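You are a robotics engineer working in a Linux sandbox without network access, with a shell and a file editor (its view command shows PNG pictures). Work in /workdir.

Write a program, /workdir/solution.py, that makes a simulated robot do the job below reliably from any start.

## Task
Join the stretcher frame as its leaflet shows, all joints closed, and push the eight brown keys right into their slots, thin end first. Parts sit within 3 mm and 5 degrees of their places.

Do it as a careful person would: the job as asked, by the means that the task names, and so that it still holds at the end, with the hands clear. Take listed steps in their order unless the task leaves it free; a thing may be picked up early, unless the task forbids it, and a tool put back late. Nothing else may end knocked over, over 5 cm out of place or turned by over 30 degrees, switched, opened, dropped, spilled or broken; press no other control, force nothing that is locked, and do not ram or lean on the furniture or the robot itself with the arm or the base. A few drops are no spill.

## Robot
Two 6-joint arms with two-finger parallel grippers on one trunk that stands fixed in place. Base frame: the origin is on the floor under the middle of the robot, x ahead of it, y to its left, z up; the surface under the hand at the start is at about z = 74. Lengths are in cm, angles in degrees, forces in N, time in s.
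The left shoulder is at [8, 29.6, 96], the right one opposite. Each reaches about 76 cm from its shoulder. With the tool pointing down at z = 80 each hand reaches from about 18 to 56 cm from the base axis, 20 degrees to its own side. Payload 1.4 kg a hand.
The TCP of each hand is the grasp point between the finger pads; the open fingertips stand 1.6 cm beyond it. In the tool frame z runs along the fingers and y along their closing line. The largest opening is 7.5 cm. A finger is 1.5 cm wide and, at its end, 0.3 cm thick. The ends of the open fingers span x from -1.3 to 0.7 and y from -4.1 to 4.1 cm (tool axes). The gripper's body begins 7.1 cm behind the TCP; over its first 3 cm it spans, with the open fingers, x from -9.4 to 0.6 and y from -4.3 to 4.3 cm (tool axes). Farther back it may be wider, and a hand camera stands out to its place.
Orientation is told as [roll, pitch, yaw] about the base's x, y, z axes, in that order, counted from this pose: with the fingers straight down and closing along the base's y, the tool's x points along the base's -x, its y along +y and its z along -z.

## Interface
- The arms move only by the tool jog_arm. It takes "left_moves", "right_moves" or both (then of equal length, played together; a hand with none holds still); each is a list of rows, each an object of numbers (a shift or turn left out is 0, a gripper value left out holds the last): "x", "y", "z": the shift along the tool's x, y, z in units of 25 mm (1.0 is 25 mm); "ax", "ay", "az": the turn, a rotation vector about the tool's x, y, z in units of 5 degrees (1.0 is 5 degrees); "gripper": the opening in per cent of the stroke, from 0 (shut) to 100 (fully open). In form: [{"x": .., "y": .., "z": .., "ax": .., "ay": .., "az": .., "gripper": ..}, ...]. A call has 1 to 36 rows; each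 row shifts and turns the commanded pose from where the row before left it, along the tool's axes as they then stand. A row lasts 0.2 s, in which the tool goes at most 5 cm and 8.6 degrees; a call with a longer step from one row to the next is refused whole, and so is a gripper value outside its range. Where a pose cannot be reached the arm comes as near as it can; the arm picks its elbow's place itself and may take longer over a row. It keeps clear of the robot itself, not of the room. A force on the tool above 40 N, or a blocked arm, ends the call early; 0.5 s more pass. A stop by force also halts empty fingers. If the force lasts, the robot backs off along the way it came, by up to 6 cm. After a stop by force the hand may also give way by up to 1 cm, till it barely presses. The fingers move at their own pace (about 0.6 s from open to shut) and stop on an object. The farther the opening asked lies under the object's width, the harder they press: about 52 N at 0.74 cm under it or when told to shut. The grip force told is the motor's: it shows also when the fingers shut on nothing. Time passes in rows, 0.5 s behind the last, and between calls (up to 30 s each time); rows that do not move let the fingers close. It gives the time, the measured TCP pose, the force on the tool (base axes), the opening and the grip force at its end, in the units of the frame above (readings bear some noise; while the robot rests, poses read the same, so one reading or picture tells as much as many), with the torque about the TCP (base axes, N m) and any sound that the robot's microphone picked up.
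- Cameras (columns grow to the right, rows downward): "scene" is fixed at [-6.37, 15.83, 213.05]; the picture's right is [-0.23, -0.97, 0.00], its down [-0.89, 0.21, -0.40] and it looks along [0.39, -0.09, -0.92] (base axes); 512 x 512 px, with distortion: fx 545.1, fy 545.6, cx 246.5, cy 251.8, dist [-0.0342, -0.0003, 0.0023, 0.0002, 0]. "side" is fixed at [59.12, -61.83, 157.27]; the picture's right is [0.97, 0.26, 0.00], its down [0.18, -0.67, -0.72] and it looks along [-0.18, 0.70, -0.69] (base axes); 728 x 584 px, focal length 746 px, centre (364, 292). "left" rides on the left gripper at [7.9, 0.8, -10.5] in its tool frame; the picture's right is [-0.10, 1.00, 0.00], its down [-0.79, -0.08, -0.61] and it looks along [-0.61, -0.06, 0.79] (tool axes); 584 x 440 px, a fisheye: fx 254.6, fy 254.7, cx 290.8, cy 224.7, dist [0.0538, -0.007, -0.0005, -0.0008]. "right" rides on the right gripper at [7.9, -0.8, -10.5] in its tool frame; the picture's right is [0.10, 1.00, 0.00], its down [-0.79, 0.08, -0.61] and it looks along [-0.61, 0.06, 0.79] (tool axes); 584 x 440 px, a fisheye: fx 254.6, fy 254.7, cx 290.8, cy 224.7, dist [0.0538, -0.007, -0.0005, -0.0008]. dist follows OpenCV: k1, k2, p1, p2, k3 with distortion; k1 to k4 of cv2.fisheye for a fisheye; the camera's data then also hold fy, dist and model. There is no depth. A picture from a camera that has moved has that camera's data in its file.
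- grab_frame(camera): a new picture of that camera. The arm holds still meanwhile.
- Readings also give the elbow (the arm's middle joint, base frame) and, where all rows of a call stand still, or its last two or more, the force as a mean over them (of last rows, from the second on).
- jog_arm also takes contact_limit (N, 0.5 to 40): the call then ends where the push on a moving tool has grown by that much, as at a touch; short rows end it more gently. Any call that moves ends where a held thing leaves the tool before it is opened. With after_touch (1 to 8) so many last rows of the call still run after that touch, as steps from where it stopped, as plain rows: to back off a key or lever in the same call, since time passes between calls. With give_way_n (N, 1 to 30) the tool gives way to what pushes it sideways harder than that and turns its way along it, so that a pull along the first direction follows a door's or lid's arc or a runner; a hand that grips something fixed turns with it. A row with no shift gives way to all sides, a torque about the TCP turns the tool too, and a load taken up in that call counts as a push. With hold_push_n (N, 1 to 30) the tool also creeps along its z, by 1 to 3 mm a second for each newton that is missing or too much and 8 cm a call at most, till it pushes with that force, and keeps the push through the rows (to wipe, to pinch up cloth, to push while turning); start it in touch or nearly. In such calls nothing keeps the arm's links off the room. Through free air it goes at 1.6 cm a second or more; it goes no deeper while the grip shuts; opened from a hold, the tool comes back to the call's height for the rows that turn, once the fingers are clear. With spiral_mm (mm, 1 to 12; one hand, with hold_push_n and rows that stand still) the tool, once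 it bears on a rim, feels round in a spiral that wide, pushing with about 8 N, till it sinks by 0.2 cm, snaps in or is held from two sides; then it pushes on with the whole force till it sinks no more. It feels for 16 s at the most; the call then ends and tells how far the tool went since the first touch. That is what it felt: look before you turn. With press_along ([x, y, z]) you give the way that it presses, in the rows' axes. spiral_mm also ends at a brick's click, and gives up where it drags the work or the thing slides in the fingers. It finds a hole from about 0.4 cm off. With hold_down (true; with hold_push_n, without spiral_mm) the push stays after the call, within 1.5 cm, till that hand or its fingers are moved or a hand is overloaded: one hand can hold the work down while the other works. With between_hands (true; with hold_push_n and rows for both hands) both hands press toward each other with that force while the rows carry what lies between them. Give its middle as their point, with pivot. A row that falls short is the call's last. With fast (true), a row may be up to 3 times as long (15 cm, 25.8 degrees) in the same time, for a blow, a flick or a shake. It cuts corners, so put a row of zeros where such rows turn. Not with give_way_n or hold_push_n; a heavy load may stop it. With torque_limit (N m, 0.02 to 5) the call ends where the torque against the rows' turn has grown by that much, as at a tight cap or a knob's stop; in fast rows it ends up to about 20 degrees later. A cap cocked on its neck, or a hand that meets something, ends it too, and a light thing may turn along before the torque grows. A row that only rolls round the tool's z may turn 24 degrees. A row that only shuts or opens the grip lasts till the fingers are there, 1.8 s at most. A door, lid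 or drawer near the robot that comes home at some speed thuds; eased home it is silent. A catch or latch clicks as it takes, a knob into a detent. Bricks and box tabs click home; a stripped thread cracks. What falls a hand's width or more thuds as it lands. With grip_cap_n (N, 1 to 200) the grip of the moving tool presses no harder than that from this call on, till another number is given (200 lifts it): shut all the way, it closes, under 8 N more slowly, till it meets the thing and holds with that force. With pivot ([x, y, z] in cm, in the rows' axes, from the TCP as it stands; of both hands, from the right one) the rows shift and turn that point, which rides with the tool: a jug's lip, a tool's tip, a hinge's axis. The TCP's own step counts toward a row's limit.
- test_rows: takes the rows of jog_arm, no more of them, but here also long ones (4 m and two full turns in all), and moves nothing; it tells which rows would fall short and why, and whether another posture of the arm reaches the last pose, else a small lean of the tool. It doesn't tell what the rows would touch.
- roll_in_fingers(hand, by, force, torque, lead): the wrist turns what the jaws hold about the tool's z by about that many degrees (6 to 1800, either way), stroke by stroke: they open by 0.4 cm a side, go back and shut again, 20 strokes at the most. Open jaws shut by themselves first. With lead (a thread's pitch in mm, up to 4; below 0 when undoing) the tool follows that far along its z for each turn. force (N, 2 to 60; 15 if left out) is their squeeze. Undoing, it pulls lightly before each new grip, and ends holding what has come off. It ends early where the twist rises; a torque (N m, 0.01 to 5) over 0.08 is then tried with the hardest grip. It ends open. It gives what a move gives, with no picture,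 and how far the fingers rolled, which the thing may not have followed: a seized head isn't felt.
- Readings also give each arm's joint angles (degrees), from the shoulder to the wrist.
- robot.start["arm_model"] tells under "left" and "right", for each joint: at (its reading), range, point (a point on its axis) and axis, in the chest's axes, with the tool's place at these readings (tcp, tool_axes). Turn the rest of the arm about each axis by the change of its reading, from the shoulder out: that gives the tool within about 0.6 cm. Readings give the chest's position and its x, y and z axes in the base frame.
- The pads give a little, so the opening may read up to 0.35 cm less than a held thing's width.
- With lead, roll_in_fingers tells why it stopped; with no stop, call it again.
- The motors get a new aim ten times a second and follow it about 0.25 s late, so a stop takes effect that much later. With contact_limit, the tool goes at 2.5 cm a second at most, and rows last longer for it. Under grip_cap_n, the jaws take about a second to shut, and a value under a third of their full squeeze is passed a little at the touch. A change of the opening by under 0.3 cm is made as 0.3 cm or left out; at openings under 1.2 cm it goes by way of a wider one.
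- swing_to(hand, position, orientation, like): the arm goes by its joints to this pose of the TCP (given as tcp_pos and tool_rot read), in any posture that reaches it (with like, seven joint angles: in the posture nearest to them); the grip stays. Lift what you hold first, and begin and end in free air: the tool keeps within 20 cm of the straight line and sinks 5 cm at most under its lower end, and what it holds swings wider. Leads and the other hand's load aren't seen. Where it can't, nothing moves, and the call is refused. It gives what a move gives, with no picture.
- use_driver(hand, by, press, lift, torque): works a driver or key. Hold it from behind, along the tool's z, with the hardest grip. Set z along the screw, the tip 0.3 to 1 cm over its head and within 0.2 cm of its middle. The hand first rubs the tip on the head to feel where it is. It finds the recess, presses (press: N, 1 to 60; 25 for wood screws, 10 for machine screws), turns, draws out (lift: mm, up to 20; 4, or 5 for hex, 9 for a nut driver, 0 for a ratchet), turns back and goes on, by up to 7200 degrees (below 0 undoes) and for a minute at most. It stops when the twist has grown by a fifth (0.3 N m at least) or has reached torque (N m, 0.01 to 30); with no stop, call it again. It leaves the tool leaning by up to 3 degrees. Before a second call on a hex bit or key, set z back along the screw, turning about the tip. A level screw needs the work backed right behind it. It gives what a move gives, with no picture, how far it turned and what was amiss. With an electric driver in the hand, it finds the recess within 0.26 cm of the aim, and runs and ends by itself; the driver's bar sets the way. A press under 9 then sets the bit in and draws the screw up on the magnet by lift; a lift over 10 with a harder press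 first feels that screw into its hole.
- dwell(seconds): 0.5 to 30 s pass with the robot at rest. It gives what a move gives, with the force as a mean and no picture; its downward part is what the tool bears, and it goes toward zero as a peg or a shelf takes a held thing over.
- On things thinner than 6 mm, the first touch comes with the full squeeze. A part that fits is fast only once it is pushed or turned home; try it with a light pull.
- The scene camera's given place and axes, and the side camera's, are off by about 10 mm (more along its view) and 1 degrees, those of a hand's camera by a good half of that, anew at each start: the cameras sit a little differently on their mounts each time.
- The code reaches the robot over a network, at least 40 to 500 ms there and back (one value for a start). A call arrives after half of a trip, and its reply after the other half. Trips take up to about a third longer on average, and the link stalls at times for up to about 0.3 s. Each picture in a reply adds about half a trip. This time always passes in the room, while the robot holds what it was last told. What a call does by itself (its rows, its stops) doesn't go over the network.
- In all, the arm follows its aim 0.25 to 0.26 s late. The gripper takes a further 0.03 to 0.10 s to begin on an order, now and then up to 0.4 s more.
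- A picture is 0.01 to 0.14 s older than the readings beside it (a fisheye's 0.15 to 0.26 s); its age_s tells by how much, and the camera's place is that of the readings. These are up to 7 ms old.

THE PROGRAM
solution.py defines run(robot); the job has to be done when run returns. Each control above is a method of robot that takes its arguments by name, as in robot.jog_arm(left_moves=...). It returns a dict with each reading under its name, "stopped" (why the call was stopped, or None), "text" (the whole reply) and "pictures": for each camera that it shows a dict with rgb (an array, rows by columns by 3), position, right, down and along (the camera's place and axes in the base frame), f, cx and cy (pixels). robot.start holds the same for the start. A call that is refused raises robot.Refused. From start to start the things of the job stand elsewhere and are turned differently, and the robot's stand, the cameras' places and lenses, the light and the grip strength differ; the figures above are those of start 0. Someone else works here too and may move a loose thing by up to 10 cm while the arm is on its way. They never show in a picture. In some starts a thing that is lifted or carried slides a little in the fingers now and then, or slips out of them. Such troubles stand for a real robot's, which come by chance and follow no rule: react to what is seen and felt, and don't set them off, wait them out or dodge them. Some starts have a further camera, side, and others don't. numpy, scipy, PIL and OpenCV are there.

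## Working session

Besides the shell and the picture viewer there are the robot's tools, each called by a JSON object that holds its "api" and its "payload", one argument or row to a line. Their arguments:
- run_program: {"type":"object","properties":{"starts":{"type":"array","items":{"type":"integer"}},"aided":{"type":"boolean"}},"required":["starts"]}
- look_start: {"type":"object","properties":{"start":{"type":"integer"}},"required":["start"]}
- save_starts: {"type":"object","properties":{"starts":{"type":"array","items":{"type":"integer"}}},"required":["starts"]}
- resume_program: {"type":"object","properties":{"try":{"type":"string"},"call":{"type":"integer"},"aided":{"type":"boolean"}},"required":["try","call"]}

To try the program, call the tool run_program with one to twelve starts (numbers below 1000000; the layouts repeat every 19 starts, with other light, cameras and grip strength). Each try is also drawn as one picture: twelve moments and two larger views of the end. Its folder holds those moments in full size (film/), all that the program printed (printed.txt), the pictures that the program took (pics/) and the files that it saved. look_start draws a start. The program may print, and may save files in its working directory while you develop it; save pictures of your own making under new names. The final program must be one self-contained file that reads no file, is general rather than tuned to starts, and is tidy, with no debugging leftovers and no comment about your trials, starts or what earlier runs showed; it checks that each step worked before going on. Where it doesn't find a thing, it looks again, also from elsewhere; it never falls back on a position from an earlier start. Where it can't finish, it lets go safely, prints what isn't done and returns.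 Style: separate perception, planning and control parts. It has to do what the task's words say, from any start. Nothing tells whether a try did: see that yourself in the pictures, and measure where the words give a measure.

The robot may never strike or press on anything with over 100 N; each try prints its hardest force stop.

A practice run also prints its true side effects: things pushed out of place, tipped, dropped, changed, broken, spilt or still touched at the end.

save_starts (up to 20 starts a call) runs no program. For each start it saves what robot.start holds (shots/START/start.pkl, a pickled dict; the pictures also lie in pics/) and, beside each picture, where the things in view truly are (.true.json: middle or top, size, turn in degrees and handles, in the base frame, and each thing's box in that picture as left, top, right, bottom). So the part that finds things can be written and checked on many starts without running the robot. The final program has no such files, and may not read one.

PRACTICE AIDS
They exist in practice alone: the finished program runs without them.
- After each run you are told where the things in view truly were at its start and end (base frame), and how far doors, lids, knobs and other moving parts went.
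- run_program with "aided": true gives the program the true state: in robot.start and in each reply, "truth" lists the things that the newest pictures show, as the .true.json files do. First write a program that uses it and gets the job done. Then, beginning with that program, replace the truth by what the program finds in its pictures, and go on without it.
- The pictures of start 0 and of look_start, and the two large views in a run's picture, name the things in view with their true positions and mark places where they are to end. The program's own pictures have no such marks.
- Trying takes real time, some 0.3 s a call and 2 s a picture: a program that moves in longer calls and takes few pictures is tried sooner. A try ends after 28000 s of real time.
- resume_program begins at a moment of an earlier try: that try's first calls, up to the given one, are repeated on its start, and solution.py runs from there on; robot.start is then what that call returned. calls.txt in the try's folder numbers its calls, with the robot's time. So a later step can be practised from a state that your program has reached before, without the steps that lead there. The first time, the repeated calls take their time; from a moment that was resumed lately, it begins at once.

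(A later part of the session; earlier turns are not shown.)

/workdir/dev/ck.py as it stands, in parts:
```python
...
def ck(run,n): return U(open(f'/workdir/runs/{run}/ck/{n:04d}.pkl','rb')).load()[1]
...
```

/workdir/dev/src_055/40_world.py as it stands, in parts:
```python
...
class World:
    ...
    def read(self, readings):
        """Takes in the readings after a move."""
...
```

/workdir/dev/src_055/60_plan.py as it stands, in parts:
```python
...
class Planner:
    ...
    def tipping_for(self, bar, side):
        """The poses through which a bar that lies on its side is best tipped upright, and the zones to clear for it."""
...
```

View /workdir/pics/m.png

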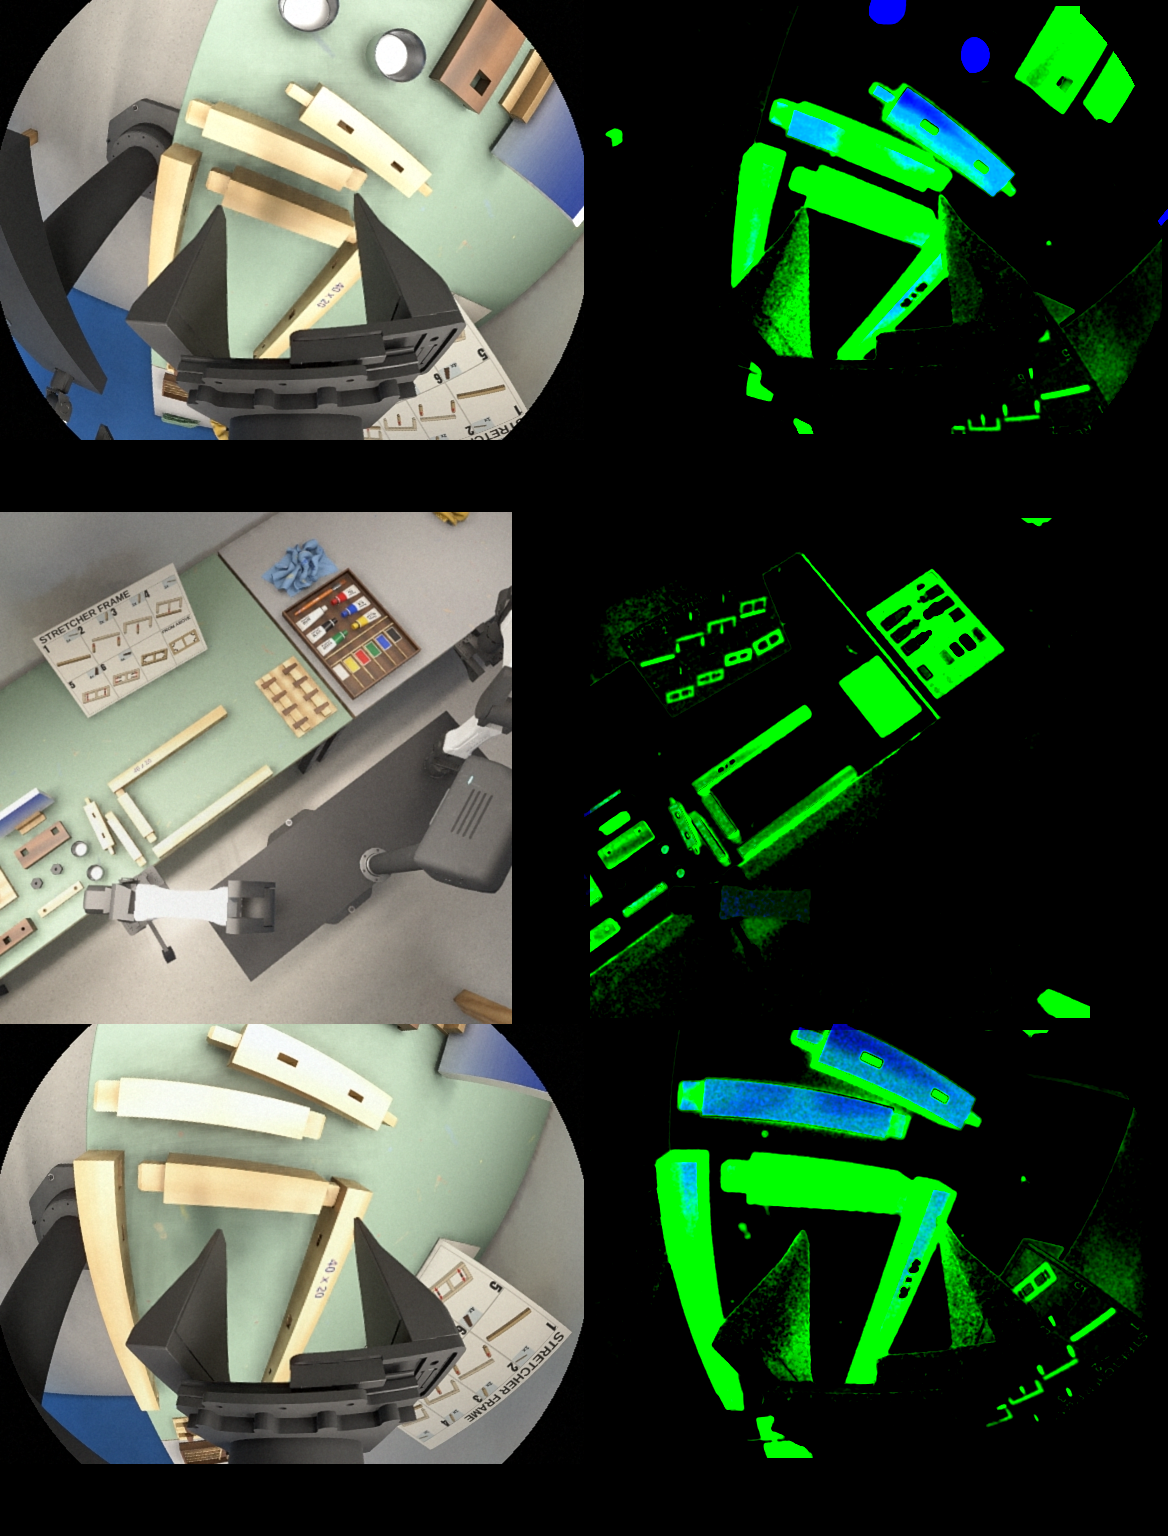

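```bash
cd /workdir; sed -n 1,260p src/80_job.py; cat dev/harness.py
```

```text
# ======================================================================================
# The job
# ======================================================================================

MOST_STEPS = 160
SURE_FACING = 1.5
SEARCH_AREAS = lattice((38, 58), (-25, -5, 15, 35, 50), [TABLE_Z])


class Job:
    """Does, step by step, the first thing on the leaflet that is not yet seen to be done."""

    def __init__(self, robot):
        self.eyes = Eyes(robot)
        self.world, self.planner = self.eyes.world, Planner(self.eyes)
        self.skills = Skills(robot, self.planner)
        self.tries = Counter()
        self.tip_sides = {}         # to which side each bar that has rolled over is to be tipped
        self.frame = None           # known once the stamped bar lies at the site
        self.checked = False        # nothing was touched since the last look over the whole frame
        self.keying = False         # the frame was seen to be closed, so the keys are next
        self.stuck = False          # no plan was found for the last step

    def may_try(self, limit, *what):
        self.tries[what] += 1
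        return self.tries[what] <= limit

    def run(self):
        try:
            for _ in range(MOST_STEPS):
                try:
                    self.skills.recover(self.frame)
                    steps = (self.find_parts, self.rethink, self.get_acquainted, self.right_bars,
                             self.join, self.key_up, self.close_up)
                    if not any(step() for step in steps):
                        break
                except (Setback, ValueError) as setback:        # ValueError: a picture can't be evaluated
                    self.note(setback)
        except GiveUp as reason:
            print("Stopped:", reason)
        finally:
            self.finish()

    def note(self, setback):
        self.stuck = isinstance(setback, Impasse)
        if not self.stuck:
            self.planner.shunned += self.skills.aimed
        if not self.may_try(40, "setback"):
            raise GiveUp(setback)

    def rethink(self):
        """After an impasse, looks at the bench anew and, while nothing is joined, chooses the site again."""
        if not self.stuck:
            return False
        self.stuck = False
        self.tries["rethink"] += 1
        loose = self.world.loose_bars
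        if self.tries["rethink"] > 1 and loose:
            bar = loose[self.tries["rethink"] % len(loose)]
            self.skills.view(apply(bar.pose, footprint(bar.shape) * (1, 1, -1)))
        self.skills.survey()
        if not (self.frame and any(map(self.frame.entered, self.frame.pieces))):
            self.planner.choose_site()
            self.frame = None
        return True

    def find_parts(self):
        for thing in self.world.all:
            if thing.lost and self.may_try(24, "find", thing):
                self.look_for(thing, self.tries["find", thing])
                for other in self.world.things:
                    del self.tries["find", other]
                return True
            if thing.lost and thing.shape is not KEY:
                raise GiveUp("a part can't be found")
        return False

    def look_for(self, thing, turn):
        """Looks for a lost part: by turns where it last was, from the fixed camera, and all over the bench."""
        thing.tumbled |= turn > 2 and thing.shape.kind in ROLLED and self.planner.site is not None
        if turn % 4 == 2 or self.eyes.terrain is None:
            return self.skills.survey()
        last = thing.pose if thing.pose is not None else self.world.rack.pose
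        if turn in (1, 3, 5, 9, 13) and last is not None:
            centre = level(last, TABLE_Z)[:3, 3]
        else:
            self.tries["area"] += 1
            centre = SEARCH_AREAS[7 * self.tries["area"] % len(SEARCH_AREAS)]
        view = self.skills.view(centre + lattice((-8, 0, 8), (-8, 0, 8), [0]), height=88.0)
        if thing.lost and thing.shape is KEY and thing.pose is not None and turn > 1:
            self.topple(thing, self.eyes.stray(view, centre))

    def topple(self, key, stray):
        """Makes a key that leans or stands on its edge lie flat, so that it can be found and taken."""
        if stray is not None and self.may_try(6, "topple", key):
            key.pose, self.checked = stray, False
            self.tries["find", key] = 2
            self.skills.rake(self.frame, *self.planner.rake_for(stray))

    def get_acquainted(self):
        """Looks closely at the parts with both hands, which also shows the arms' errors; then chooses the site."""
        world, eyes = self.world, self.eyes
        if self.planner.site is not None:
            return False
        for name, things in (("right", world.keys), ("left", world.longs + world.pieces)):
            if self.may_try(3, "first looks", name):
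                points = np.array([thing.pose[:3, 3] for thing in things if not thing.lost] or [world.rack.pose[:3, 3]])
                self.skills.view(points, names=[name], height=92.0 - 2 * self.tries["first looks", name])
                return True
        for thing in world.longs + world.pieces:
            known = eyes.stamp_known() if thing.shape is LONG else eyes.brace_known()
            if not known and self.may_try(2, "kind", thing):
                self.skills.view(apply(thing.pose, footprint(thing.shape) * (1, 1, -1)))
                return True
            if self.see_holes(thing, "first"):
                return True
        self.skills.survey()
        self.planner.choose_site()
        return True

    def see_holes(self, bar, occasion):
        """Looks at the face in which a bar's holes are believed to be, unless they were seen."""
        if bar.shape is BRACE or bar.facing >= SURE_FACING or not self.may_try(3, "holes", bar, occasion):
            return False
        holes = bar.shape.holes[np.abs(bar.shape.holes[:, 0]) < CORNER_AT - 1]
        self.skills.view(apply(bar.pose, holes), bar.pose[:3, 1], height=84.0)
        return True

    def right_bars(self):
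        """Tips a bar that has rolled onto its side back, to the side from which it came."""
        for bar in self.world.longs + self.world.pieces:
            if bar.shape is bar.shape.kind:
                self.tip_sides.pop(bar, None)
            elif not self.may_try(16, "tip", bar):
                raise GiveUp("a bar lies on its side")
            elif bar not in self.tip_sides:
                view = self.skills.view(apply(bar.pose, footprint(bar.shape) * (0.7, 1, -1)))
                self.tip_sides[bar] = 1 if holes_on_top(view, bar) else -1
                return True
            else:
                side = self.tip_sides[bar]
                way, zones = self.planner.tipping_for(bar, side)
                for blocker in self.planner.lying_in(zones, bar):
                    return self.bring(blocker, clear=zones)
                return self.bring(bar, [way], finish=functools.partial(self.skills.tip_over, side=side))
        return False

    def join(self):
        """The stamped bar, the short bars, the brace and the other long bar, in this order."""
        world, planner, frame = self.world, self.planner, Frame(self.world)
        stamped, closing = frame.stamped, frame.closing
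        frame.keep_solid()
        if self.keying and self.frame and not (self.checked or frame.entered(closing)):
            return self.look_over()
        off = difference(stamped.pose, planner.site)
        begun = any(map(frame.entered, frame.pieces)) and self.frame
        placed = begun or (norm(off[:2]) < (2.0 if self.frame else 0.4) and abs(off[5]) < (6 if self.frame else 1.5))
        self.frame, world.joined = (frame, frame.bars()) if placed else (None, [])
        world.joined += [key for key in frame.keys if key.host]
        if not placed:
            return self.lay_stamped(frame)
        if not frame.entered(closing):
            if self.see_holes(stamped, "laid"):
                return True
            for piece in frame.pieces:
                if not frame.lined_up(piece, STAGING_GAP + 1.0):
                    return self.stage(piece)
                if not frame.entered(piece):
                    return self.see_holes(piece, "laid") or self.see_joint(piece) or self.slide(piece)
            if not self.checked:
                return self.look_over()
            piece = frame.astray()
            if piece and self.may_try(3, "straighten", piece, self.tries["slide", closing]):
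                return self.slide(piece)
            if not frame.lined_up(closing, planner.wait - FRAME_DEPTH + 4):
                gaps = (planner.wait - FRAME_DEPTH, STAGING_GAP + 0.5)
                return self.bring(closing, [[frame.place_of(closing, gap)] for gap in gaps])
            return self.see_holes(closing, "laid") or self.slide(closing)
        if not self.keying:
            self.keying = not self.close_up()
            return True
        adrift = abs(planner.drift(frame)) > 3 and not all(map(frame.keyed, frame.slots)) and planner.press_for(frame)[2] > 0
        return (frame.openness() > 0.8 or adrift) and self.may_try(16, "press again") and self.press()

    def lay_stamped(self, frame):
        """Lays the stamped bar at the site, once the other bars lie where it will not be in their way."""
        planner = self.planner
        zones = zones_at(LONG, planner.site)
        if frame.closing in planner.lying_in(planner.lanes() + zones):
            return self.bring(frame.closing, [[planner.waiting_place()]])
        for bar in frame.homes:
            if planner.hemmed_in(bar) and self.may_try(4, "free", bar):
                return self.bring(bar, [[planner.waiting_place()]] * (bar is frame.closing), zones + [planner.behind()])
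        return self.bring(frame.stamped, [[planner.site]])

    def stage(self, piece):
        """Lays a piece before its mortise in the stamped bar; the other long bar has to wait beyond it."""
        frame, place = self.frame, self.frame.place_of(piece, STAGING_GAP)
        if frame.closing in self.planner.lying_in(zones_at(piece.shape, place)):
            return self.bring(frame.closing, [[frame.place_of(frame.closing, self.planner.wait - FRAME_DEPTH + 0.1)]])
        return self.bring(piece, [[place]])

    def see_joint(self, piece):
        """After a slide that has failed, takes a fresh look at the joint."""
        failures, stamped = self.tries["slide", piece], self.frame.stamped
        if not failures or not self.may_try(1, "joint", piece, failures):
            return False
        self.world.unsettle(stamped)
        self.world.unsettle(piece)
        around = lattice(self.frame.homes[piece][0, 3] + np.array([-2, 2]), (-1.6, 1.6, 5), [1])
        self.skills.view(apply(stamped.pose, around))
        return True

    def look_over(self):
        """Looks over the frame, one end after the other."""
        self.skills.jolt(self.frame)
        for key in self.world.keys:
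            if key.host:
                self.world.loosen([key], (0.08, 0.04, 0, 0, 0, 1.5), key.pose)
        for side in (1, -1):
            self.skills.view(apply(self.frame.stamped.pose, lattice(side * np.array([13.2, 18.4]), (1.6, 15.2), [1])))
        self.checked = True
        return True

    def close_up(self):
        """Presses the frame shut if a joint is seen to be open."""
        if not self.checked:
            return self.look_over()
        allowed = 0.15 + 0.02 * self.tries["press", self.keying]
        return self.frame.openness() > allowed and self.may_try(5, "press", self.keying) and self.press()

    def press(self):
        self.checked = False
        bar, grasp, farther = self.planner.press_for(self.frame)
        if grasp.blockers:
            return self.bring(grasp.blockers[0], clear=zones_at(LONG, bar.pose, 1.0))
        self.skills.press(self.frame, bar, grasp, farther)
        return True

    def slide(self, bar):
        frame = self.frame
        if not self.may_try(20, "slide", bar):
            raise GiveUp("a joint does not close")
        self.checked = False
        way = np.array([frame.place_of(bar, gap) for gap in np.linspace(0, frame.misfit(bar).gap, 4)])
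        ends = [Zone(where, bar.shape.core[:2] + 0.2) for where in way]
        grasp = self.planner.hold_for([bar.pose, way[0]], holds_for(bar.shape)[0], bar)
        blockers = grasp.blockers + self.planner.lying_in(ends, bar, *frame.pieces, frame.closing)
        if blockers:
            return self.bring(blockers[0], clear=zones_at(bar.shape, way[0]) + zones_at(bar.shape, bar.pose, 1.0))
        self.skills.slide(frame, bar, grasp)
        return True

    def key_up(self):
        """The keys of the long bars, then those of the short bars."""
        frame, planner = self.frame, self.planner
        for number, slot in enumerate(frame.slots):
            key = frame.key_in(slot)
            spare = [key for key in frame.keys if not key.lost and not key.host]
            done = frame.keyed(slot) and (slot.seats(key) or not self.may_try(2, "reseat", number))
# ---------------- development harness (not part of the final program) ----------------
import pickle,time,json,io,os,sys,traceback
np.set_printoptions(precision=2,suppress=True,linewidth=200)
LOG=open('log.txt','w',buffering=1)
def say(*a): print(*a,file=LOG)
def pp(p):
    e=Rotation.from_matrix(p[:3,:3]).as_euler('xyz',degrees=True);return f'[{p[0,3]:.2f} {p[1,3]:.2f} {p[2,3]:.2f}|{e[0]:.1f} {e[1]:.1f} {e[2]:.1f}]'
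class Spy:
    def __init__(s,robot): s.robot=robot;s.n=0;s.start=robot.start;s.Refused=robot.Refused;s.last=robot.start;s.truth=None
    def __getattr__(s,name):
        f=getattr(s.robot,name)
        def g(**k):
            s.n+=1;r=f(**k);s.truth=r.get('truth') or s.truth
            if name=='jog_arm':
                s.last=r;h='left' if 'left_moves' in k else 'right'
                extra=[l for l in r['text'].split('\n') if l and not l.startswith(('left_','right_','chest','clock','left joints','right joints','stops so far','truth'))]
                say(f"      #{s.n} {h[0]} n={len(k[h+'_moves'])} t={r['clock']} p={r[h+'_tcp_pos']} r={r[h+'_tool_rot']} F={r[h+'_ft_force']} w={r[h+'_grip_width']} g={r[h+'_grip_force']}",'EVENT '+str(extra) if extra else '')
            return r
        return g
R_LONG,R_SHORT,R_BRACE=ROLLED.values()
SHAPES=dict(LONG=LONG,SHORT=SHORT,BRACE=BRACE,KEY=KEY,RACK=RACK,R_LONG=R_LONG,R_SHORT=R_SHORT,R_BRACE=R_BRACE)
class _P(pickle.Pickler):
    def persistent_id(s,o):
        if isinstance(o,Spy): return ('robot',)
        if isinstance(o,Shape):
            for k,v in SHAPES.items():
                if v is o: return ('g',k)
        if isinstance(o,type) and globals().get(o.__name__) is o and o.__module__==World.__module__: return ('g',o.__name__)
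class _U(pickle.Unpickler):
    def persistent_load(s,p): return s.robot if p[0]=='robot' else globals()[p[1]]
JOB=None;SPY=None
def nm(t):
    W=JOB.world
    return {LONG:'S' if t is max(W.longs,key=lambda b:b.stamp) else 'L',SHORT:'s',BRACE:'b',KEY:'k',RACK:'r'}[t.shape.kind]+str(W.all.index(t))+('R' if t.shape is not t.shape.kind else '')
def show(a):
    if isinstance(a,Thing): return nm(a)+(pp(a.pose) if a.pose is not None else '')
    if isinstance(a,Arm): return a.name
    if isinstance(a,Hold): z=a.tool[:3,2];return f'hold(at{a.tool[0,3]+1.6*z[0]:.1f} flip{int(a.tool[0,0]>0)} p{np.degrees(np.arcsin(z[0])):.0f} sk{a.skew})'
    if isinstance(a,(Grasp,Pull)): return a.name+' '+show(a.hold)+f' c{a.cost:.1f}'
    if isinstance(a,Slot): return f'slot({nm(a.bar)},{a.at})'
    if isinstance(a,np.ndarray): return pp(a) if a.shape==(4,4) else str(a.mean(0)) if a.ndim==2 else str(a)
    if isinstance(a,(str,float,int)): return str(a)
    return ''
def truth_of(t):
    names={LONG:'stretcher bar',SHORT:'short',BRACE:'brace',KEY:'canvas key',RACK:'key rest'}
    c=[x for x in SPY.truth or [] if names[t.shape.kind] in x['name'] and (t.shape.kind is not LONG or 'short' not in x['name'])]
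    if not c: return ''
    x=min(c,key=lambda x:norm(x['centre']-t.pose[:3,3]));return f" T{x['centre']} {x['yaw']}"
def dump(view,name):
    im=cv2.resize(view.rgb.astype(np.uint8)[...,::-1],None,fx=2,fy=2,interpolation=cv2.INTER_CUBIC)
    o=getattr(view,'outline',None)
    if o is not None and hasattr(o,'target'):
        for p,k in zip(o.target-o.error[:,None]*o.normals,o.good):
            cv2.circle(im,tuple(np.rint(((p+.5)*2-.5)*16).astype(int).tolist()),14,(255,0,0) if k else (0,0,255),-1,cv2.LINE_AA,4)
    os.makedirs('fit',exist_ok=True);cv2.imwrite(f'fit/{name}.jpg',im,[1,80])
def trace_calls(cls,names,indent):
    for name in names:
        def make(name,f):
            def g(self,*a,**k):
                say(indent+name,*filter(None,map(show,a)));return f(self,*a,**k)
            return g
        setattr(cls,name,make(name,getattr(cls,name)))
trace_calls(Skills,'survey view take lay pull slide line_up ease straighten glide enter follow_slot gauge aim squeeze put_down press square_up drag tip_over rake seek draw_out'.split(),'  ')
trace_calls(Job,['bring','close_up'],' ')
_look=Eyes.look
def look(self,camera):
    t=time.process_time();v=_look(self,camera);W=self.world;dump(v,f'{SPY.n:03d}_{camera}')
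    out=f'    look {SPY.n} {camera} {time.process_time()-t:.1f}s '+' '.join(f'{nm(t)}:{t.matched}/{t.shown}'+('' if t in v.seen else '!') for t in W.things if t.shown>5 and (t.shape is not KEY or t.holder or t.share<.6))
    out+=''.join(' LOST '+nm(t) for t in W.all if t.lost)
    F=JOB.frame
    for t in W.things:
        if t.holder:
            out+=f'\n      held {nm(t)} {pp(t.pose)} grip {pp(t.grip)}{truth_of(t)}'
            if F and t in F.homes and F.lined_up(t,7): out+=f' misfit {np.array(F.misfit(t))} off {F.off_line(t):.2f} S {pp(F.stamped.pose)}'
            if F and t.shape is LONG and F.entered(F.closing): out+=f' RACK {F.racking():.2f} gap {F.widest_gap():.2f}'
            if F and t.shape is KEY:
                s=min(F.slots,key=lambda s:norm(s.tip_of(t)))
                if norm(s.tip_of(t))<4: out+=f' tip {s.tip_of(t)} open {F.openness():.2f}'
    say(out);return v
Eyes.look=look
_note=Job.note
def note(self,e):
    say('SETBACK',SPY.n,e,[f.name for f in traceback.extract_tb(e.__traceback__)][1:]);_note(self,e)
Job.note=note
def status():
    F=JOB.frame
    if not F: return ' '.join(f'{nm(t)}({t.pose[0,3]:.1f},{t.pose[1,3]:.1f},{yaw_of(t.pose):.0f})f{t.facing:.1f}' for t in JOB.world.longs+JOB.world.pieces if not t.lost)
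    return ' '.join(f'{nm(b)}{np.array(F.misfit(b))}' for b in F.homes if F.lined_up(b,7))+' keys '+' '.join(f'{s.tip_of(F.key_in(s))[0]:.2f}' for s in F.slots if F.key_in(s))
_find=Job.find_parts
def find_parts(self):
    say(f'STEP {SPY.n} t={SPY.last["clock"]}',status());os.makedirs('ck',exist_ok=True)
    with open(f'ck/{SPY.n:04d}.pkl','wb') as f: _P(f).dump((SPY.n,self))
    if globals().get('STOP_AT') and SPY.n>STOP_AT: raise GiveUp('dev stop')
    return _find(self)
Job.find_parts=find_parts
def verdict(tr):
    g=lambda w:[np.array(x['centre'][:2]) for x in tr if w(x['name'])]
    try:
        S,=g(lambda n:'stamped' in n);L,=g(lambda n:n.startswith('long'));a,b=g(lambda n:'short' in n);u=unit(a-b)
        return f'gap {norm(L-S)-16.8:.2f} rack {(L-S)@u:.2f}'
    except Exception as e: return repr(e)
def run(robot):
    global JOB,SPY
    SPY=Spy(robot);t=time.time()
    try:
        if globals().get('RESUME'):
            u=_U(open(RESUME,'rb'));u.robot=SPY;SPY.n,JOB=u.load()
        else: JOB=Job(SPY)
        JOB.run();say('END',SPY.n,status(),f'{time.time()-t:.0f}s cpu {time.process_time():.0f}')
        tr=robot.grab_frame(camera="scene").get("truth")
        if tr: say("TRUE",verdict(tr))
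    except Exception:
        say('CRASH',traceback.format_exc());print('CRASH')
```

```bash
cd /workdir; sed -n 260,400p src/80_job.py; grep -n "def tipping_for" -A28 src/60_plan.py; cat > /tmp/d3.py <<'EOF'
exec(open('/workdir/dev/ck.py').read())
import resource
J=ck('055_start96',231);W=J.world
print(J.stuck,J.tries.values(),J.tip_sides)
bar=W.pieces[-1]
t=time.time()
r=J.planner.tipping_for(bar,J.tip_sides.get(bar,1))
print(time.time()-t,resource.getrusage(0).ru_maxrss)
EOF
timeout 120 python3 /tmp/d3.py; free -m; dmesg 2>/dev/null | tail -5
```

```text
            done = frame.keyed(slot) and (slot.seats(key) or not self.may_try(2, "reseat", number))
            if done or not (key or spare) or not self.may_try(16, "slot", number):
                continue
            self.checked = False
            if key and slot.tip_of(key)[0] > KEY_HELD:
                grasp = planner.hold_for([slot.key_at(KEY_HOME)], squeezes_for(slot.corner), slot.bar, *frame.keys)
                if not self.skills.squeeze(frame, slot, key, grasp):
                    self.doubt_key(slot, key)
            elif key:
                grasp = planner.hold_for([key.pose, slot.key_at(KEY_ENTRY, True)], holds_for(KEY)[0], *frame.keys)
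                self.skills.enter(self.skills.take(key, grasp.name, grasp.hold), frame, slot)
            else:
                key = min(spare, key=lambda k: norm(k.pose[:2, 3] - slot.key_at(0)[:2, 3]) + 20 * k.pose[2, 3]
                          + 30 * self.tries["take", k])
                self.bring(key, [[slot.key_at(KEY_READY, True), slot.key_at(KEY_ENTRY, True)]],
                           finish=lambda arm, _: self.skills.enter(arm, frame, slot))
            return True
        return False

    def doubt_key(self, slot, key):
        """The jaws have missed a key that was left in its slot: it is looked for there once, then elsewhere."""
        if self.may_try(1, "missed", key, slot.bar, slot.at):
            self.skills.view(key.pose[None, :3, 3], unit(UP + slot.bar.pose[:3, 1]))
        else:
            self.world.lose(key)

    def free_key(self, key):
        """A key can't be taken as it lies: by turns it and what is around it are looked at, it is dragged and swept."""
        self.tries["take", key] += 1
        turn = self.tries["take", key] % 4
        if turn == 1 and key in self.skills.view(key.pose[None, :3, 3]).misfits:
            self.world.lose(key)
        elif turn == 2:
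            self.skills.survey()
        elif turn == 3:
            self.skills.drag(key, *self.planner.drag_for(key))
        elif turn == 0:
            self.world.lose(key)
            self.topple(key, level(key.pose, TABLE_Z))
        return True

    def bring(self, thing, goals=(), clear=(), finish=None):
        """One step toward getting a part to a goal or, without goals, out of the zones to keep clear.

        At the goal it is laid down, unless finish tells what to do there.
        """
        planner, skills = self.planner, self.skills
        if len(clear) > 12:
            raise Impasse("the parts block each other")
        if len(goals) and not finish:
            zones = zones_at(thing.shape, goals[0][0])
            for blocker in planner.lying_in(zones, thing):
                return self.bring(blocker, clear=zones)
        route = Route(planner, thing, goals, clear)
        if not route.possible:
            raise Impasse("no hand reaches the place for a part")
        most_skew = max(23 - 7 * self.tries["take", thing], 8)
        plan = route.grasp(most_skew)
        if thing.shape is KEY and (not plan or self.tries["take", thing] % 8 == 3):
            return self.free_key(thing)
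        plan = plan or planner.pull_for(thing, most_skew) or route.grasp(23, DARING)
        if not plan:
            raise Impasse("a part lies out of reach")
        if plan.blockers:
            around = [Zone(thing.pose, thing.shape.half[:2] + (2, 5))]
            return self.bring(plan.blockers[0], clear=[*clear, *around])
        if isinstance(plan, Pull):
            skills.pull(thing, plan)
            return True
        self.tries["take", thing] += 1
        arm = skills.take(thing, plan.name, plan.hold)
        skills.lift(arm)
        del self.tries["take", thing]
        where, path, is_goal = route.destination(plan.name, plan.hold.final)
        planner.laid[thing] += [where] * (not is_goal)
        skills.carry(arm, path)
        (finish if is_goal and finish else skills.lay)(arm, where)
        return True

    def finish(self):
        """Leaves the hands empty and clear, and tells what is not done."""
        for _ in range(3):
            try:
                self.skills.recover(self.frame)
                self.skills.park(*HANDS)
                break
            except Setback:
                continue
        frame = self.frame
        if not frame or not all(map(frame.entered, frame.homes)):
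            print("Not done: the frame is not joined, and the keys are not in.")
            return
        missing = sum(not frame.keyed(slot) for slot in frame.slots)
        if frame.openness() > 0.3:
            print("Not done: a joint is not closed.")
        if missing:
            print(f"Not done: {missing} of the keys are not right in.")


def run(robot):
    Job(robot).run()
212:    def tipping_for(self, bar, side):
213-        """The poses through which a bar that lies on its side is best tipped upright, and the zones to clear for it."""
214-        loose = self.space(bar).things
215-        space = self.space(bar, *loose)
216-        spots, _ = self.spots(bar.shape, space, ())
217-        swept = lattice(np.linspace(-1, 1, 21) * bar.shape.half[0], side * np.array([1.5, 3.5, 5.5]), [0])
218-        cells = cells_of(apply(spots, swept))
219-        spots = spots[(space.bench[cells] & (space.room()[cells] > 0.5)).all(1)]
220-        zones = [Zone(pose((0, side * 1.5, 0)), bar.shape.half[:2] + (0.8, 3.5)), Zone(pose((0, side * 6, 0)), (11, 8.5))]
221-        cost = 0.05 * np.linalg.norm(spots[:, :2, 3] - bar.pose[:2, 3], axis=1)
222-        for thing in loose:
223-            cost += 2 * REGRASP * within(apply(np.linalg.inv(spots) @ thing.pose, footprint(thing.shape)), zones)
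224-        last = tipped(bar.shape, side, TIPPING)
225-        way = shifted([pose(), tipped(bar.shape, side, TIPPING / 2), last, last @ pose(6 * UP)], np.outer((0, 0.5, 0.5, 0.5), UP))
226-        chosen, holds = np.argsort(cost)[:900], holds_for(bar.shape)[0]
227-        cost = cost[chosen] + np.min([(space.free_holds(hand, spots[chosen, None] @ way, holds).max(1)
228-                                       + np.minimum(space.free_holds(hand, bar.pose, holds), 5 * REGRASP)).min(1)
229-                                      for hand in self.world.hands.values()], 0)
230-        if not np.isfinite(cost.min(initial=np.inf)):
231-            raise Impasse("no room to tip a bar upright")
232-        spot = spots[chosen[cost.argmin()]]
233-        return spot @ way, [Zone(spot @ zone.pose, np.array(zone.half)) for zone in zones]
234-
235-    def drag_for(self, key):
236-        """Where to drag a key that can't be taken as it lies, and the touch for that."""
237-        space = self.space(key)
238-        steps = lattice(np.arange(-4, 5), np.arange(-4, 5), [0])
239-        ways = shifted(np.tile(key.pose, (4, len(steps), 1, 1)), np.linspace(0.25, 1, 4)[:, None, None] * steps)
240-        room = space.room()[cells_of(apply(ways, footprint(KEY)))]
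False dict_values([2, 13, 10, 7, 4, 1, 6, 6, 5]) {<__main__.Thing object at 0x7ffb51d605f0>: -1}
4.353170394897461 1440284
               total        used        free      shared  buff/cache   available
Mem:            3984         504        2872          13         875        3479
Swap:              0           0           0
```

```bash
cd /workdir; cat src/55_space.py
```

```text
# ======================================================================================
# Planning: room for the hand, and paths through it
# ======================================================================================

LEAST_MARGIN = 2.0      # to the joints' limits, in a plan
DARING = -1.5           # the margin of a last resort, which also passes things more closely
BLOCKED = 8.0           # the cost of moving a part out of the way first
LOW_LIFT = 1.3          # how high a part is carried over the bare bench
MOST_SLIP = 1.8         # further room under a bar that passes over things, as it may slide down in the fingers
STAND_X, STAND_TOP = 16.0, 93.0     # the room that the robot's own stand takes
HEEL = ((-6.6, -4.8), (-8.1, -5.2), (-9.6, -5.5))       # x and z along the rear edge of a finger's root


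def hand_outline():
    """Points on the shut hand, and the side to which each one goes as the fingers open."""
    rows = []
    depths, *columns = np.array(FINGER_SECTIONS).T
    for (k, z), side in itertools.product(enumerate((1.6, 1.3, 0.9, 0.5, 0.1, -0.5, -1.1, -1.8, -2.5, -3.2, -3.8, -4.5, -5.2)), (1, -1)):
        x0, x1, inner, outer = (np.interp(z, depths, column) for column in columns)
        rows += [(x, side * outer, z, side) for x in np.linspace(x0, x1, 1 if k % 2 else int((x1 - x0) / 1.3) + 2)]
    rows += [(x, side * y, z, side) for (x, z), y, side in itertools.product(HEEL, (0.4, 1.6, 2.8), (1, -1))]
    body = lattice((-9.8, -6.2, -2.6, 1), (-4.7, -1.6, 1.6, 4.7), [-6.8], [0])
    wrist = lattice((-11, -4.5, 2), (-6, 0, 6), (-13, -21), [0])
    camera = lattice((6, 10.5), (-3, 0, 3), (-8.3, -14), [0])
    rows = np.vstack([rows, body, wrist, camera])
    return rows[:, :3], rows[:, 3:] * (0, 0.5, 0)


HAND_POINTS, HAND_SPREAD = hand_outline()


def hand_at(tools, openings):
    """Points on the hand at each pose."""
    local = HAND_POINTS + np.asarray(openings)[..., None, None] * HAND_SPREAD
    return local @ np.swapaxes(tools[..., :3, :3], -1, -2) + tools[..., None, :3, 3]


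def in_reach(hand, tools):
    """The poses, drawn toward the arm's base as far as its elbow and wrist need, and kept off the robot's stand."""
    inward = unit((hand.kinematics.base - tools[..., :3, 3]) * (1, 1, 0))
    for _ in range(20):
        joints = hand.joints_for(tools)
        tools = shifted(tools, 0.4 * inward * ((joints[..., 2:3] < 39) | (joints[..., 3:4] > hand.kinematics.range[3, 1] - 2)))
    points = hand_at(tools, hand.opening)
    nearest = np.where(points[..., 2] < STAND_TOP, points[..., 0], np.inf).min(-1)
    return shifted(tools, np.maximum(STAND_X - nearest, 0)[..., None] * (1, 0, 0))


class Space:
    """Height maps of what is in the way: hard for what stays, soft for what may be there, loose for the parts."""

    def __init__(self, terrain, loose=(), fixed=(), shunned=()):
        self.bench, self.things, self.shunned = terrain.bench, list(loose), shunned
        self.soft = cv2.dilate(terrain.top, disc(2))
        self.hard = np.minimum(self.soft, SURE_HEIGHT)
        self.hard[MAP_X < STAND_X] = STAND_TOP
        self.loose = np.full_like(self.hard, TABLE_Z)
        self.labels = np.zeros(self.hard.shape, np.int32)
        for thing in fixed:
            self.draw(self.hard, thing, 0)
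        for index, thing in enumerate(loose):
            self.draw(self.loose, thing, 1 << index)
        self.tight = cv2.erode(self.hard, disc(1))

    def draw(self, heights, thing, label):
        margin = 0 if thing.shape is RACK else 0.25
        for block in apply(thing.pose, thing.shape.corners[thing.shape.material != HOLE]):
            hull = cv2.convexHull(np.stack(cells_of(block)[::-1], 1))
            mask = cv2.fillConvexPoly(np.zeros(heights.shape, np.uint8), hull, 1)
            mask = cv2.polylines(mask, [hull], True, 1, 2 if margin else 1) > 0
            heights[mask] = np.maximum(heights[mask], block[:, 2].max() + margin)
            self.labels[mask] |= label

    def rate(self, hand, tools, openings, least=LEAST_MARGIN):
        """The cost of having the tool at each pose, and the loose things that it would touch, as bits."""
        margins = np.minimum(hand.margins(tools), hand.margins(shifted(tools, 3 * UP)) + 1)
        cost, touched = np.full(margins.shape, np.inf), np.zeros(margins.shape, np.int32)
        ok = margins >= least
        points = hand_at(tools[ok], np.broadcast_to(openings, margins.shape)[ok])
        cells, z = cells_of(points), points[..., 2]
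        touched[ok] = np.bitwise_or.reduce(np.where(z < self.loose[cells], self.labels[cells], 0), -1)
        doubtful = (z < self.soft[cells]).mean(-1)
        cost[ok] = np.where((z < (self.tight if least == DARING else self.hard)[cells]).any(-1), np.inf,
                            2 * (doubtful > 0) + 20 * doubtful + (np.maximum(10 - margins[ok], 0) / 6) ** 2)
        for failed in (tool for other, tool in self.shunned if other is hand):
            apart = np.abs(tools - failed)
            cost += 4 * np.exp(-apart[..., :2, 3].sum(-1) / 5 - apart[..., :3, :3].sum((-2, -1)))
        return cost + BLOCKED * (touched != 0) + 10 * (least == DARING), touched

    def rate_holds(self, hand, poses, holds, least=LEAST_MARGIN):
        """Like rate, for each of the holds on a part at each of the poses."""
        cost, touched = self.rate(hand, poses[..., None, :, :] @ holds.tools, holds.openings, least)
        return cost + holds.costs, touched

    def free_holds(self, hand, poses, holds, least=LEAST_MARGIN):
        """The cost of the holds that touch nothing at these poses."""
        cost, touched = self.rate_holds(hand, poses, holds, least)
        return np.where(touched, np.inf, cost)

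    def named(self, bits):
        return [thing for index, thing in enumerate(self.things) if bits >> index & 1]

    def room(self):
        """The distance from each cell to the nearest thing."""
        free = np.maximum(self.hard, self.loose) <= TABLE_Z
        return cv2.distanceTransform(free.astype(np.uint8), cv2.DIST_L2, 5) * CELL

    def rise(self, points, clearance, heights=None):
        """How far each row of points must rise to clear what lies under it."""
        cells = cells_of(points)
        under = np.maximum(self.hard, self.loose)[cells] if heights is None else heights[cells]
        return (under + clearance - points[..., 2]).max(-1)

    def travel(self, hand, target, opening):
        """Poses for the empty hand on its way to the target, by its joints and over everything."""
        start, end = hand.joints, hand.kinematics.solve(hand.reading_for(target))
        count = int(max(np.abs(end - start).max() / 8, norm(target[:3, 3] - hand.tool[:3, 3]) / 3)) + 2
        tools = np.array([hand.tool_at(joints) for joints in np.linspace(start, end, count)])
        points = hand_at(tools, max(opening, hand.opening))
        way = np.r_[0, np.cumsum(np.linalg.norm(np.diff(tools[:, :3, 3], axis=0), axis=1))]
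        doubt = np.minimum(self.rise(points, 1.0, self.soft), np.minimum(way, way[-1] - way))
        lifts = maximum_filter1d(np.maximum(self.rise(points, 1.5), 0), 3)
        return list(in_reach(hand, shifted(tools, np.maximum(lifts, doubt)[:, None] * UP))) + [target]

    def carry(self, hand, shape, tool, grip, goal):
        """Poses that take the tool, with a part in this grip, to right above the part's goal; None if there is no way."""
        to_tool, start, opening = inverse(grip), tool @ grip, 2 * shape.core[np.abs(grip[1, :2]).argmax()]
        base = hand.kinematics.base
        first, last = hand.joints_for(tool), hand.joints_for(goal @ to_tool)
        expected = (last - first)[[0, 5]] @ hand.kinematics.axes[[0, 5], 2]
        turn = expected + wrap(yaw_of(goal) - yaw_of(start) - expected)
        tilt = rot_vector(level(start, 0)[:3, :3].T @ start[:3, :3])
        ends = np.array([start[:2, 3], goal[:2, 3]])
        vias = [ends.mean(0)] + list(base[:2] + lattice((30, 36, 42), (-18, -12, -6, 0, 6)) * (1, np.sign(base[1])))
        sway = 0.12 * np.abs(footprint(shape)[:, 0])
        clearances = [(1.0 + sway, 16), (0.0, 41)] + [(1.0 + sway + MOST_SLIP, 0)] * (shape is not KEY)
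        options = []
        for via, (clearance, risk) in itertools.product(vias, clearances):
            legs = np.linalg.norm(ends - via, axis=1)
            spin = abs(turn) / 6
            for share in (0, 1) if via is not vias[0] else (0,):
                marks = np.cumsum([0, legs[0] + spin * (1 - share) / 2, spin * share, legs[1] + spin * (1 - share) / 2])
                marks += np.arange(4) * 1e-3
                steps = np.linspace(0, marks[-1], int(marks[-1] / 1.5) + 2)
                x, y = (np.interp(steps, marks, (a, b, b, c)) for a, b, c in zip(ends[0], via, ends[1]))
                yaw = yaw_of(start) + turn * np.interp(steps, marks, (0, (1 - share) / 2, (1 + share) / 2, 1))
                tilts = Rotation.from_rotvec(np.outer(1 - steps / marks[-1], tilt), degrees=True).as_matrix()
                poses = flat(x, y, TABLE_Z, yaw)
                poses[:, :3, :3] = poses[:, :3, :3] @ tilts
                load = apply(poses, footprint(shape))
                over = np.maximum(self.hard, self.loose)[cells_of(load)] > TABLE_Z
                lifts = np.maximum(self.rise(load, LOW_LIFT + over * clearance), self.rise(hand_at(poses @ to_tool, opening), 0.9))
                lifts = maximum_filter1d(lifts, 7)
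                lifts[0], lifts[-1] = (max(lift, p[2, 3] + 0.8 - TABLE_Z) for lift, p in zip(lifts[[0, -1]], (start, goal)))
                tools = shifted(poses, lifts[:, None] * UP) @ to_tool
                doubt = (self.rise(load + lifts[:, None, None] * UP, 0, self.soft) > 0).sum()
                smooth = np.abs(np.diff(hand.joints_for(tools), axis=0)).max() < 40
                if smooth and hand.margins(tools).min() >= -1 and load[..., 0].min() > STAND_X + 2:
                    options.append((marks[-1] + 6 * lifts.max() + 30 * doubt + risk, list(tools)))
        return min(options, key=lambda option: option[0])[1] if options else None
```

```bash
cd /workdir; cat dev/fake.py | head -120; cat dev/all.sh; cat dev/st.sh
```

```text
"""Offline test of planner + job logic: perfect arms, no pictures."""
import sys;sys.path.insert(0,'/workdir/dev')
from lib import *
import traceback
class Fake:
    class Refused(Exception): pass
    def __init__(s,W):
        s.W=W;s.p={h:W.hands[h].reading.copy() for h in HANDS};s.w={h:7.5 for h in HANDS};s.n=0;s.rows=0;s.minm=99
    def jog_arm(s,**k):
        s.n+=1;h='left' if 'left_moves' in k else 'right';K=s.W.hands[h].kinematics;stop=None
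        for r in k[h+'_moves']:
            s.rows+=1
            v=np.array([r.get(a,0) for a in('x','y','z','ax','ay','az')])
            assert norm(v[:3])<=2 and norm(v[3:])<=1.72,r
            s.p[h]=s.p[h]@pose(2.5*v[:3],rot(5*v[3:]))
            j=K.solve(s.p[h]);m=np.minimum(j-K.range[:,0],K.range[:,1]-j).min()
            if m<0 or j[2]<32: print('   LIMIT',h,j,s.p[h][:3,3])
            if 'gripper' in r:
                s.w[h]=r['gripper']*.075
                if s.w[h]==0:
                    T=s.W.hands[h].tool
                    if s.mode=='squeeze': s.w[h]=5.7
                    elif s.thing is not None: s.w[h]=2*s.thing.shape.core[1]-.04
        o={'stopped':stop}
        for a in HANDS:
            o[a+'_tcp_pos']=s.p[a][:3,3];o[a+'_tool_rot']=Rotation.from_matrix(s.p[a][:3,:3]@TOOL_DOWN).as_euler('xyz',degrees=True);o[a+'_grip_width']=s.w[a]
        return o
def pp(p): return f'({p[0,3]:.1f},{p[1,3]:.1f},{yaw_of(p):.0f})'
def nm(W,t): return {LONG:'L',SHORT:'s',BRACE:'b',KEY:'k',RACK:'r'}[t.shape.kind].replace('L','S' if t is max(W.longs,key=lambda b:b.stamp) else 'L')+str(W.all.index(t))
def hd(h):
    z=h.tool[:3,2];return f'at{h.tool[0,3]+1.6*z[0]:.0f} p{np.degrees(np.arcsin(z[0])):.0f} sk{h.skew}'
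def go(n,verbose):
    E=load_eyes(n);W=E.world;R=Fake(W);R.mode=None;R.thing=None
    J=Job.__new__(Job);J.eyes,J.world,J.planner=E,W,Planner(E);J.skills=Skills(R,J.planner);J.tries=Counter();J.frame=None;J.checked=J.keying=False;J.tip_sides={}
    looks=[0];ev=[]
    W.joined=[]
    for t_ in W.all: t_.host=None;t_.driven=False;t_.tumbled=False
    def look(c): looks[0]+=1;return namedtuple("V","seen misfits")(W.things,[])
    E.look=look;E.survey=lambda:None
    for b in W.longs+W.pieces:
        if b.facing<1.5:
            tr=[true_pose(t) for t in pickle.load(open(f'/workdir/recs/{n}.pkl','rb'))[1][0][2]['truth']]
            p=min((p for k,p in tr if k),key=lambda p:norm(p[:2,3]-b.pose[:2,3]))
            if p[:3,0]@b.pose[:3,0]<0: b.pose=b.pose@flat(0,0,0,180)
            b.facing=2
    S=J.skills
    def wrapf(name,f):
        o=getattr(S,name)
        def g(*a,**k):
            t=f(*a);ev.append(t)
            if verbose and t: print('  ',t,flush=True)
            return o(*a,**k)
        setattr(S,name,g)
    def tk(t,h,hold): R.mode=None;R.thing=t;return f'{h[0]}:{nm(W,t)}{pp(t.pose)} {hd(hold)}'
    def sq(f,s,k,g): R.mode='squeeze';return f'{g.name[0]}:sq'
    def pl(b,p): R.mode=None;R.thing=None;return f'{p.name[0]}:PULL {nm(W,b)}{pp(b.pose)} {hd(p.hold)} {p.length}'
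    wrapf('take',tk);wrapf('squeeze',sq);wrapf('pull',pl);wrapf('lay',lambda a,w:f'>{pp(w)}');wrapf('slide',lambda *a:'slide');wrapf('enter',lambda *a:'>in')
    on=J.note
    def note(e):
        ev.append('SETBACK '+str(e));str(e)=='dropped' or print('  SETBACK',e,ev[-3:-1],traceback.extract_tb(e.__traceback__)[-1].name,flush=True)
        if J.tries['setback',]>4: raise GiveUp(e)
        on(e)
    J.note=note
    if os.environ.get('ROLL'):
        J.planner.choose_site();b=W.all[int(os.environ['ROLL'])];b.shape=ROLLED[b.shape];b.pose=level(b.pose,rest_height(b.shape))
        sys.modules['lib'].holes_on_top=lambda v,b:n%2
        wrapf('tip_over',lambda a,w:f'TIP {pp(w)}')
        def stop(): raise GiveUp([e for e in ev])
        J.join=stop
    if os.environ.get('DROP'):
        cnt=[int(os.environ['DROP'])];oc=S.carry;kind=os.environ.get('KIND','bar')
        sys.modules['lib'].holes_on_top=lambda v,b:n%2
        wrapf('tip_over',lambda a,w:f'TIP {pp(w)}')
        def dg(k,g,st): R.mode=None;R.thing=None;print('  DRAG',pp(k.pose),st,flush=True);return 'DRAG'
        wrapf('drag',dg)
        def carry(arm,path):
            b=arm.load
            if (b.shape is KEY)==(kind=='key'):
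                cnt[0]-=1
                if cnt[0]<=0 and cnt[0]>-50:
                    for i in np.random.default_rng(n).permutation(len(path)) if kind!='key' else range(len(path)-1,0,-1):
                        sh=ROLLED.get(b.shape,KEY);w=level(path[i]@b.grip,rest_height(sh));sp=J.planner.space(b);c=cells_of(apply(w,footprint(sh)))
                        rm=sp.room()[c].min()
                        if rm>0 and (kind!='key' or rm<.6):
                            arm.move(*path[:i+1]);W.detach(b);b.shape=sh;b.pose=w;cnt[0]=-99;print('  DROPPED',nm(W,b),pp(w),flush=True);raise Setback('dropped')
            oc(arm,path)
        S.carry=carry
    t=time.time();J.run()
    print(n-19,f'site {pp(J.planner.site)} calls {R.n} looks {looks[0]} rows {R.rows} {time.time()-t:.0f}s takes',sum(':' in e and 'sq' not in e for e in ev),'pulls',sum('PULL' in e for e in ev),'tips',sum('TIP' in e for e in ev),flush=True)
if __name__=='__main__':
    for a in sys.argv[1:]: go(int(a)+19,len(sys.argv)==2)
cd /workdir/dev; (OMP_NUM_THREADS=1 timeout 560 python3 fake.py 0 1 2 3 4 5 6 7 8 9 > /tmp/a.txt 2>&1 & OMP_NUM_THREADS=1 timeout 560 python3 fake.py 10 11 12 13 14 15 16 17 18 > /tmp/b.txt 2>&1; wait); cat /tmp/a.txt /tmp/b.txt | sed 's/ site.*takes/ takes/' | cut -c1-170 | uniq | awk '/^  DROPPED|^  DRAG/{printf "%s",$0;next}{print}'
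# st.sh first last: randomised offline test on two cores
cd /workdir/dev; export OMP_NUM_THREADS=1 OPENBLAS_NUM_THREADS=1
python3 fake2.py $1 $2 2 > /tmp/a.txt 2>&1 & python3 fake2.py $(($1+1)) $2 2 > /tmp/b.txt 2>&1; wait
cat /tmp/a.txt /tmp/b.txt | sort -n > /tmp/st_$1.txt
awk '{n++; t+=$5} /FAIL/{f++} /FAIL|\{/||$5>20||$9>1||$1!~/^[0-9]+$/{print substr($0,1,260)} END{print n,"cases",f+0,"failed, mean takes",t/n}' /tmp/st_$1.txt
```

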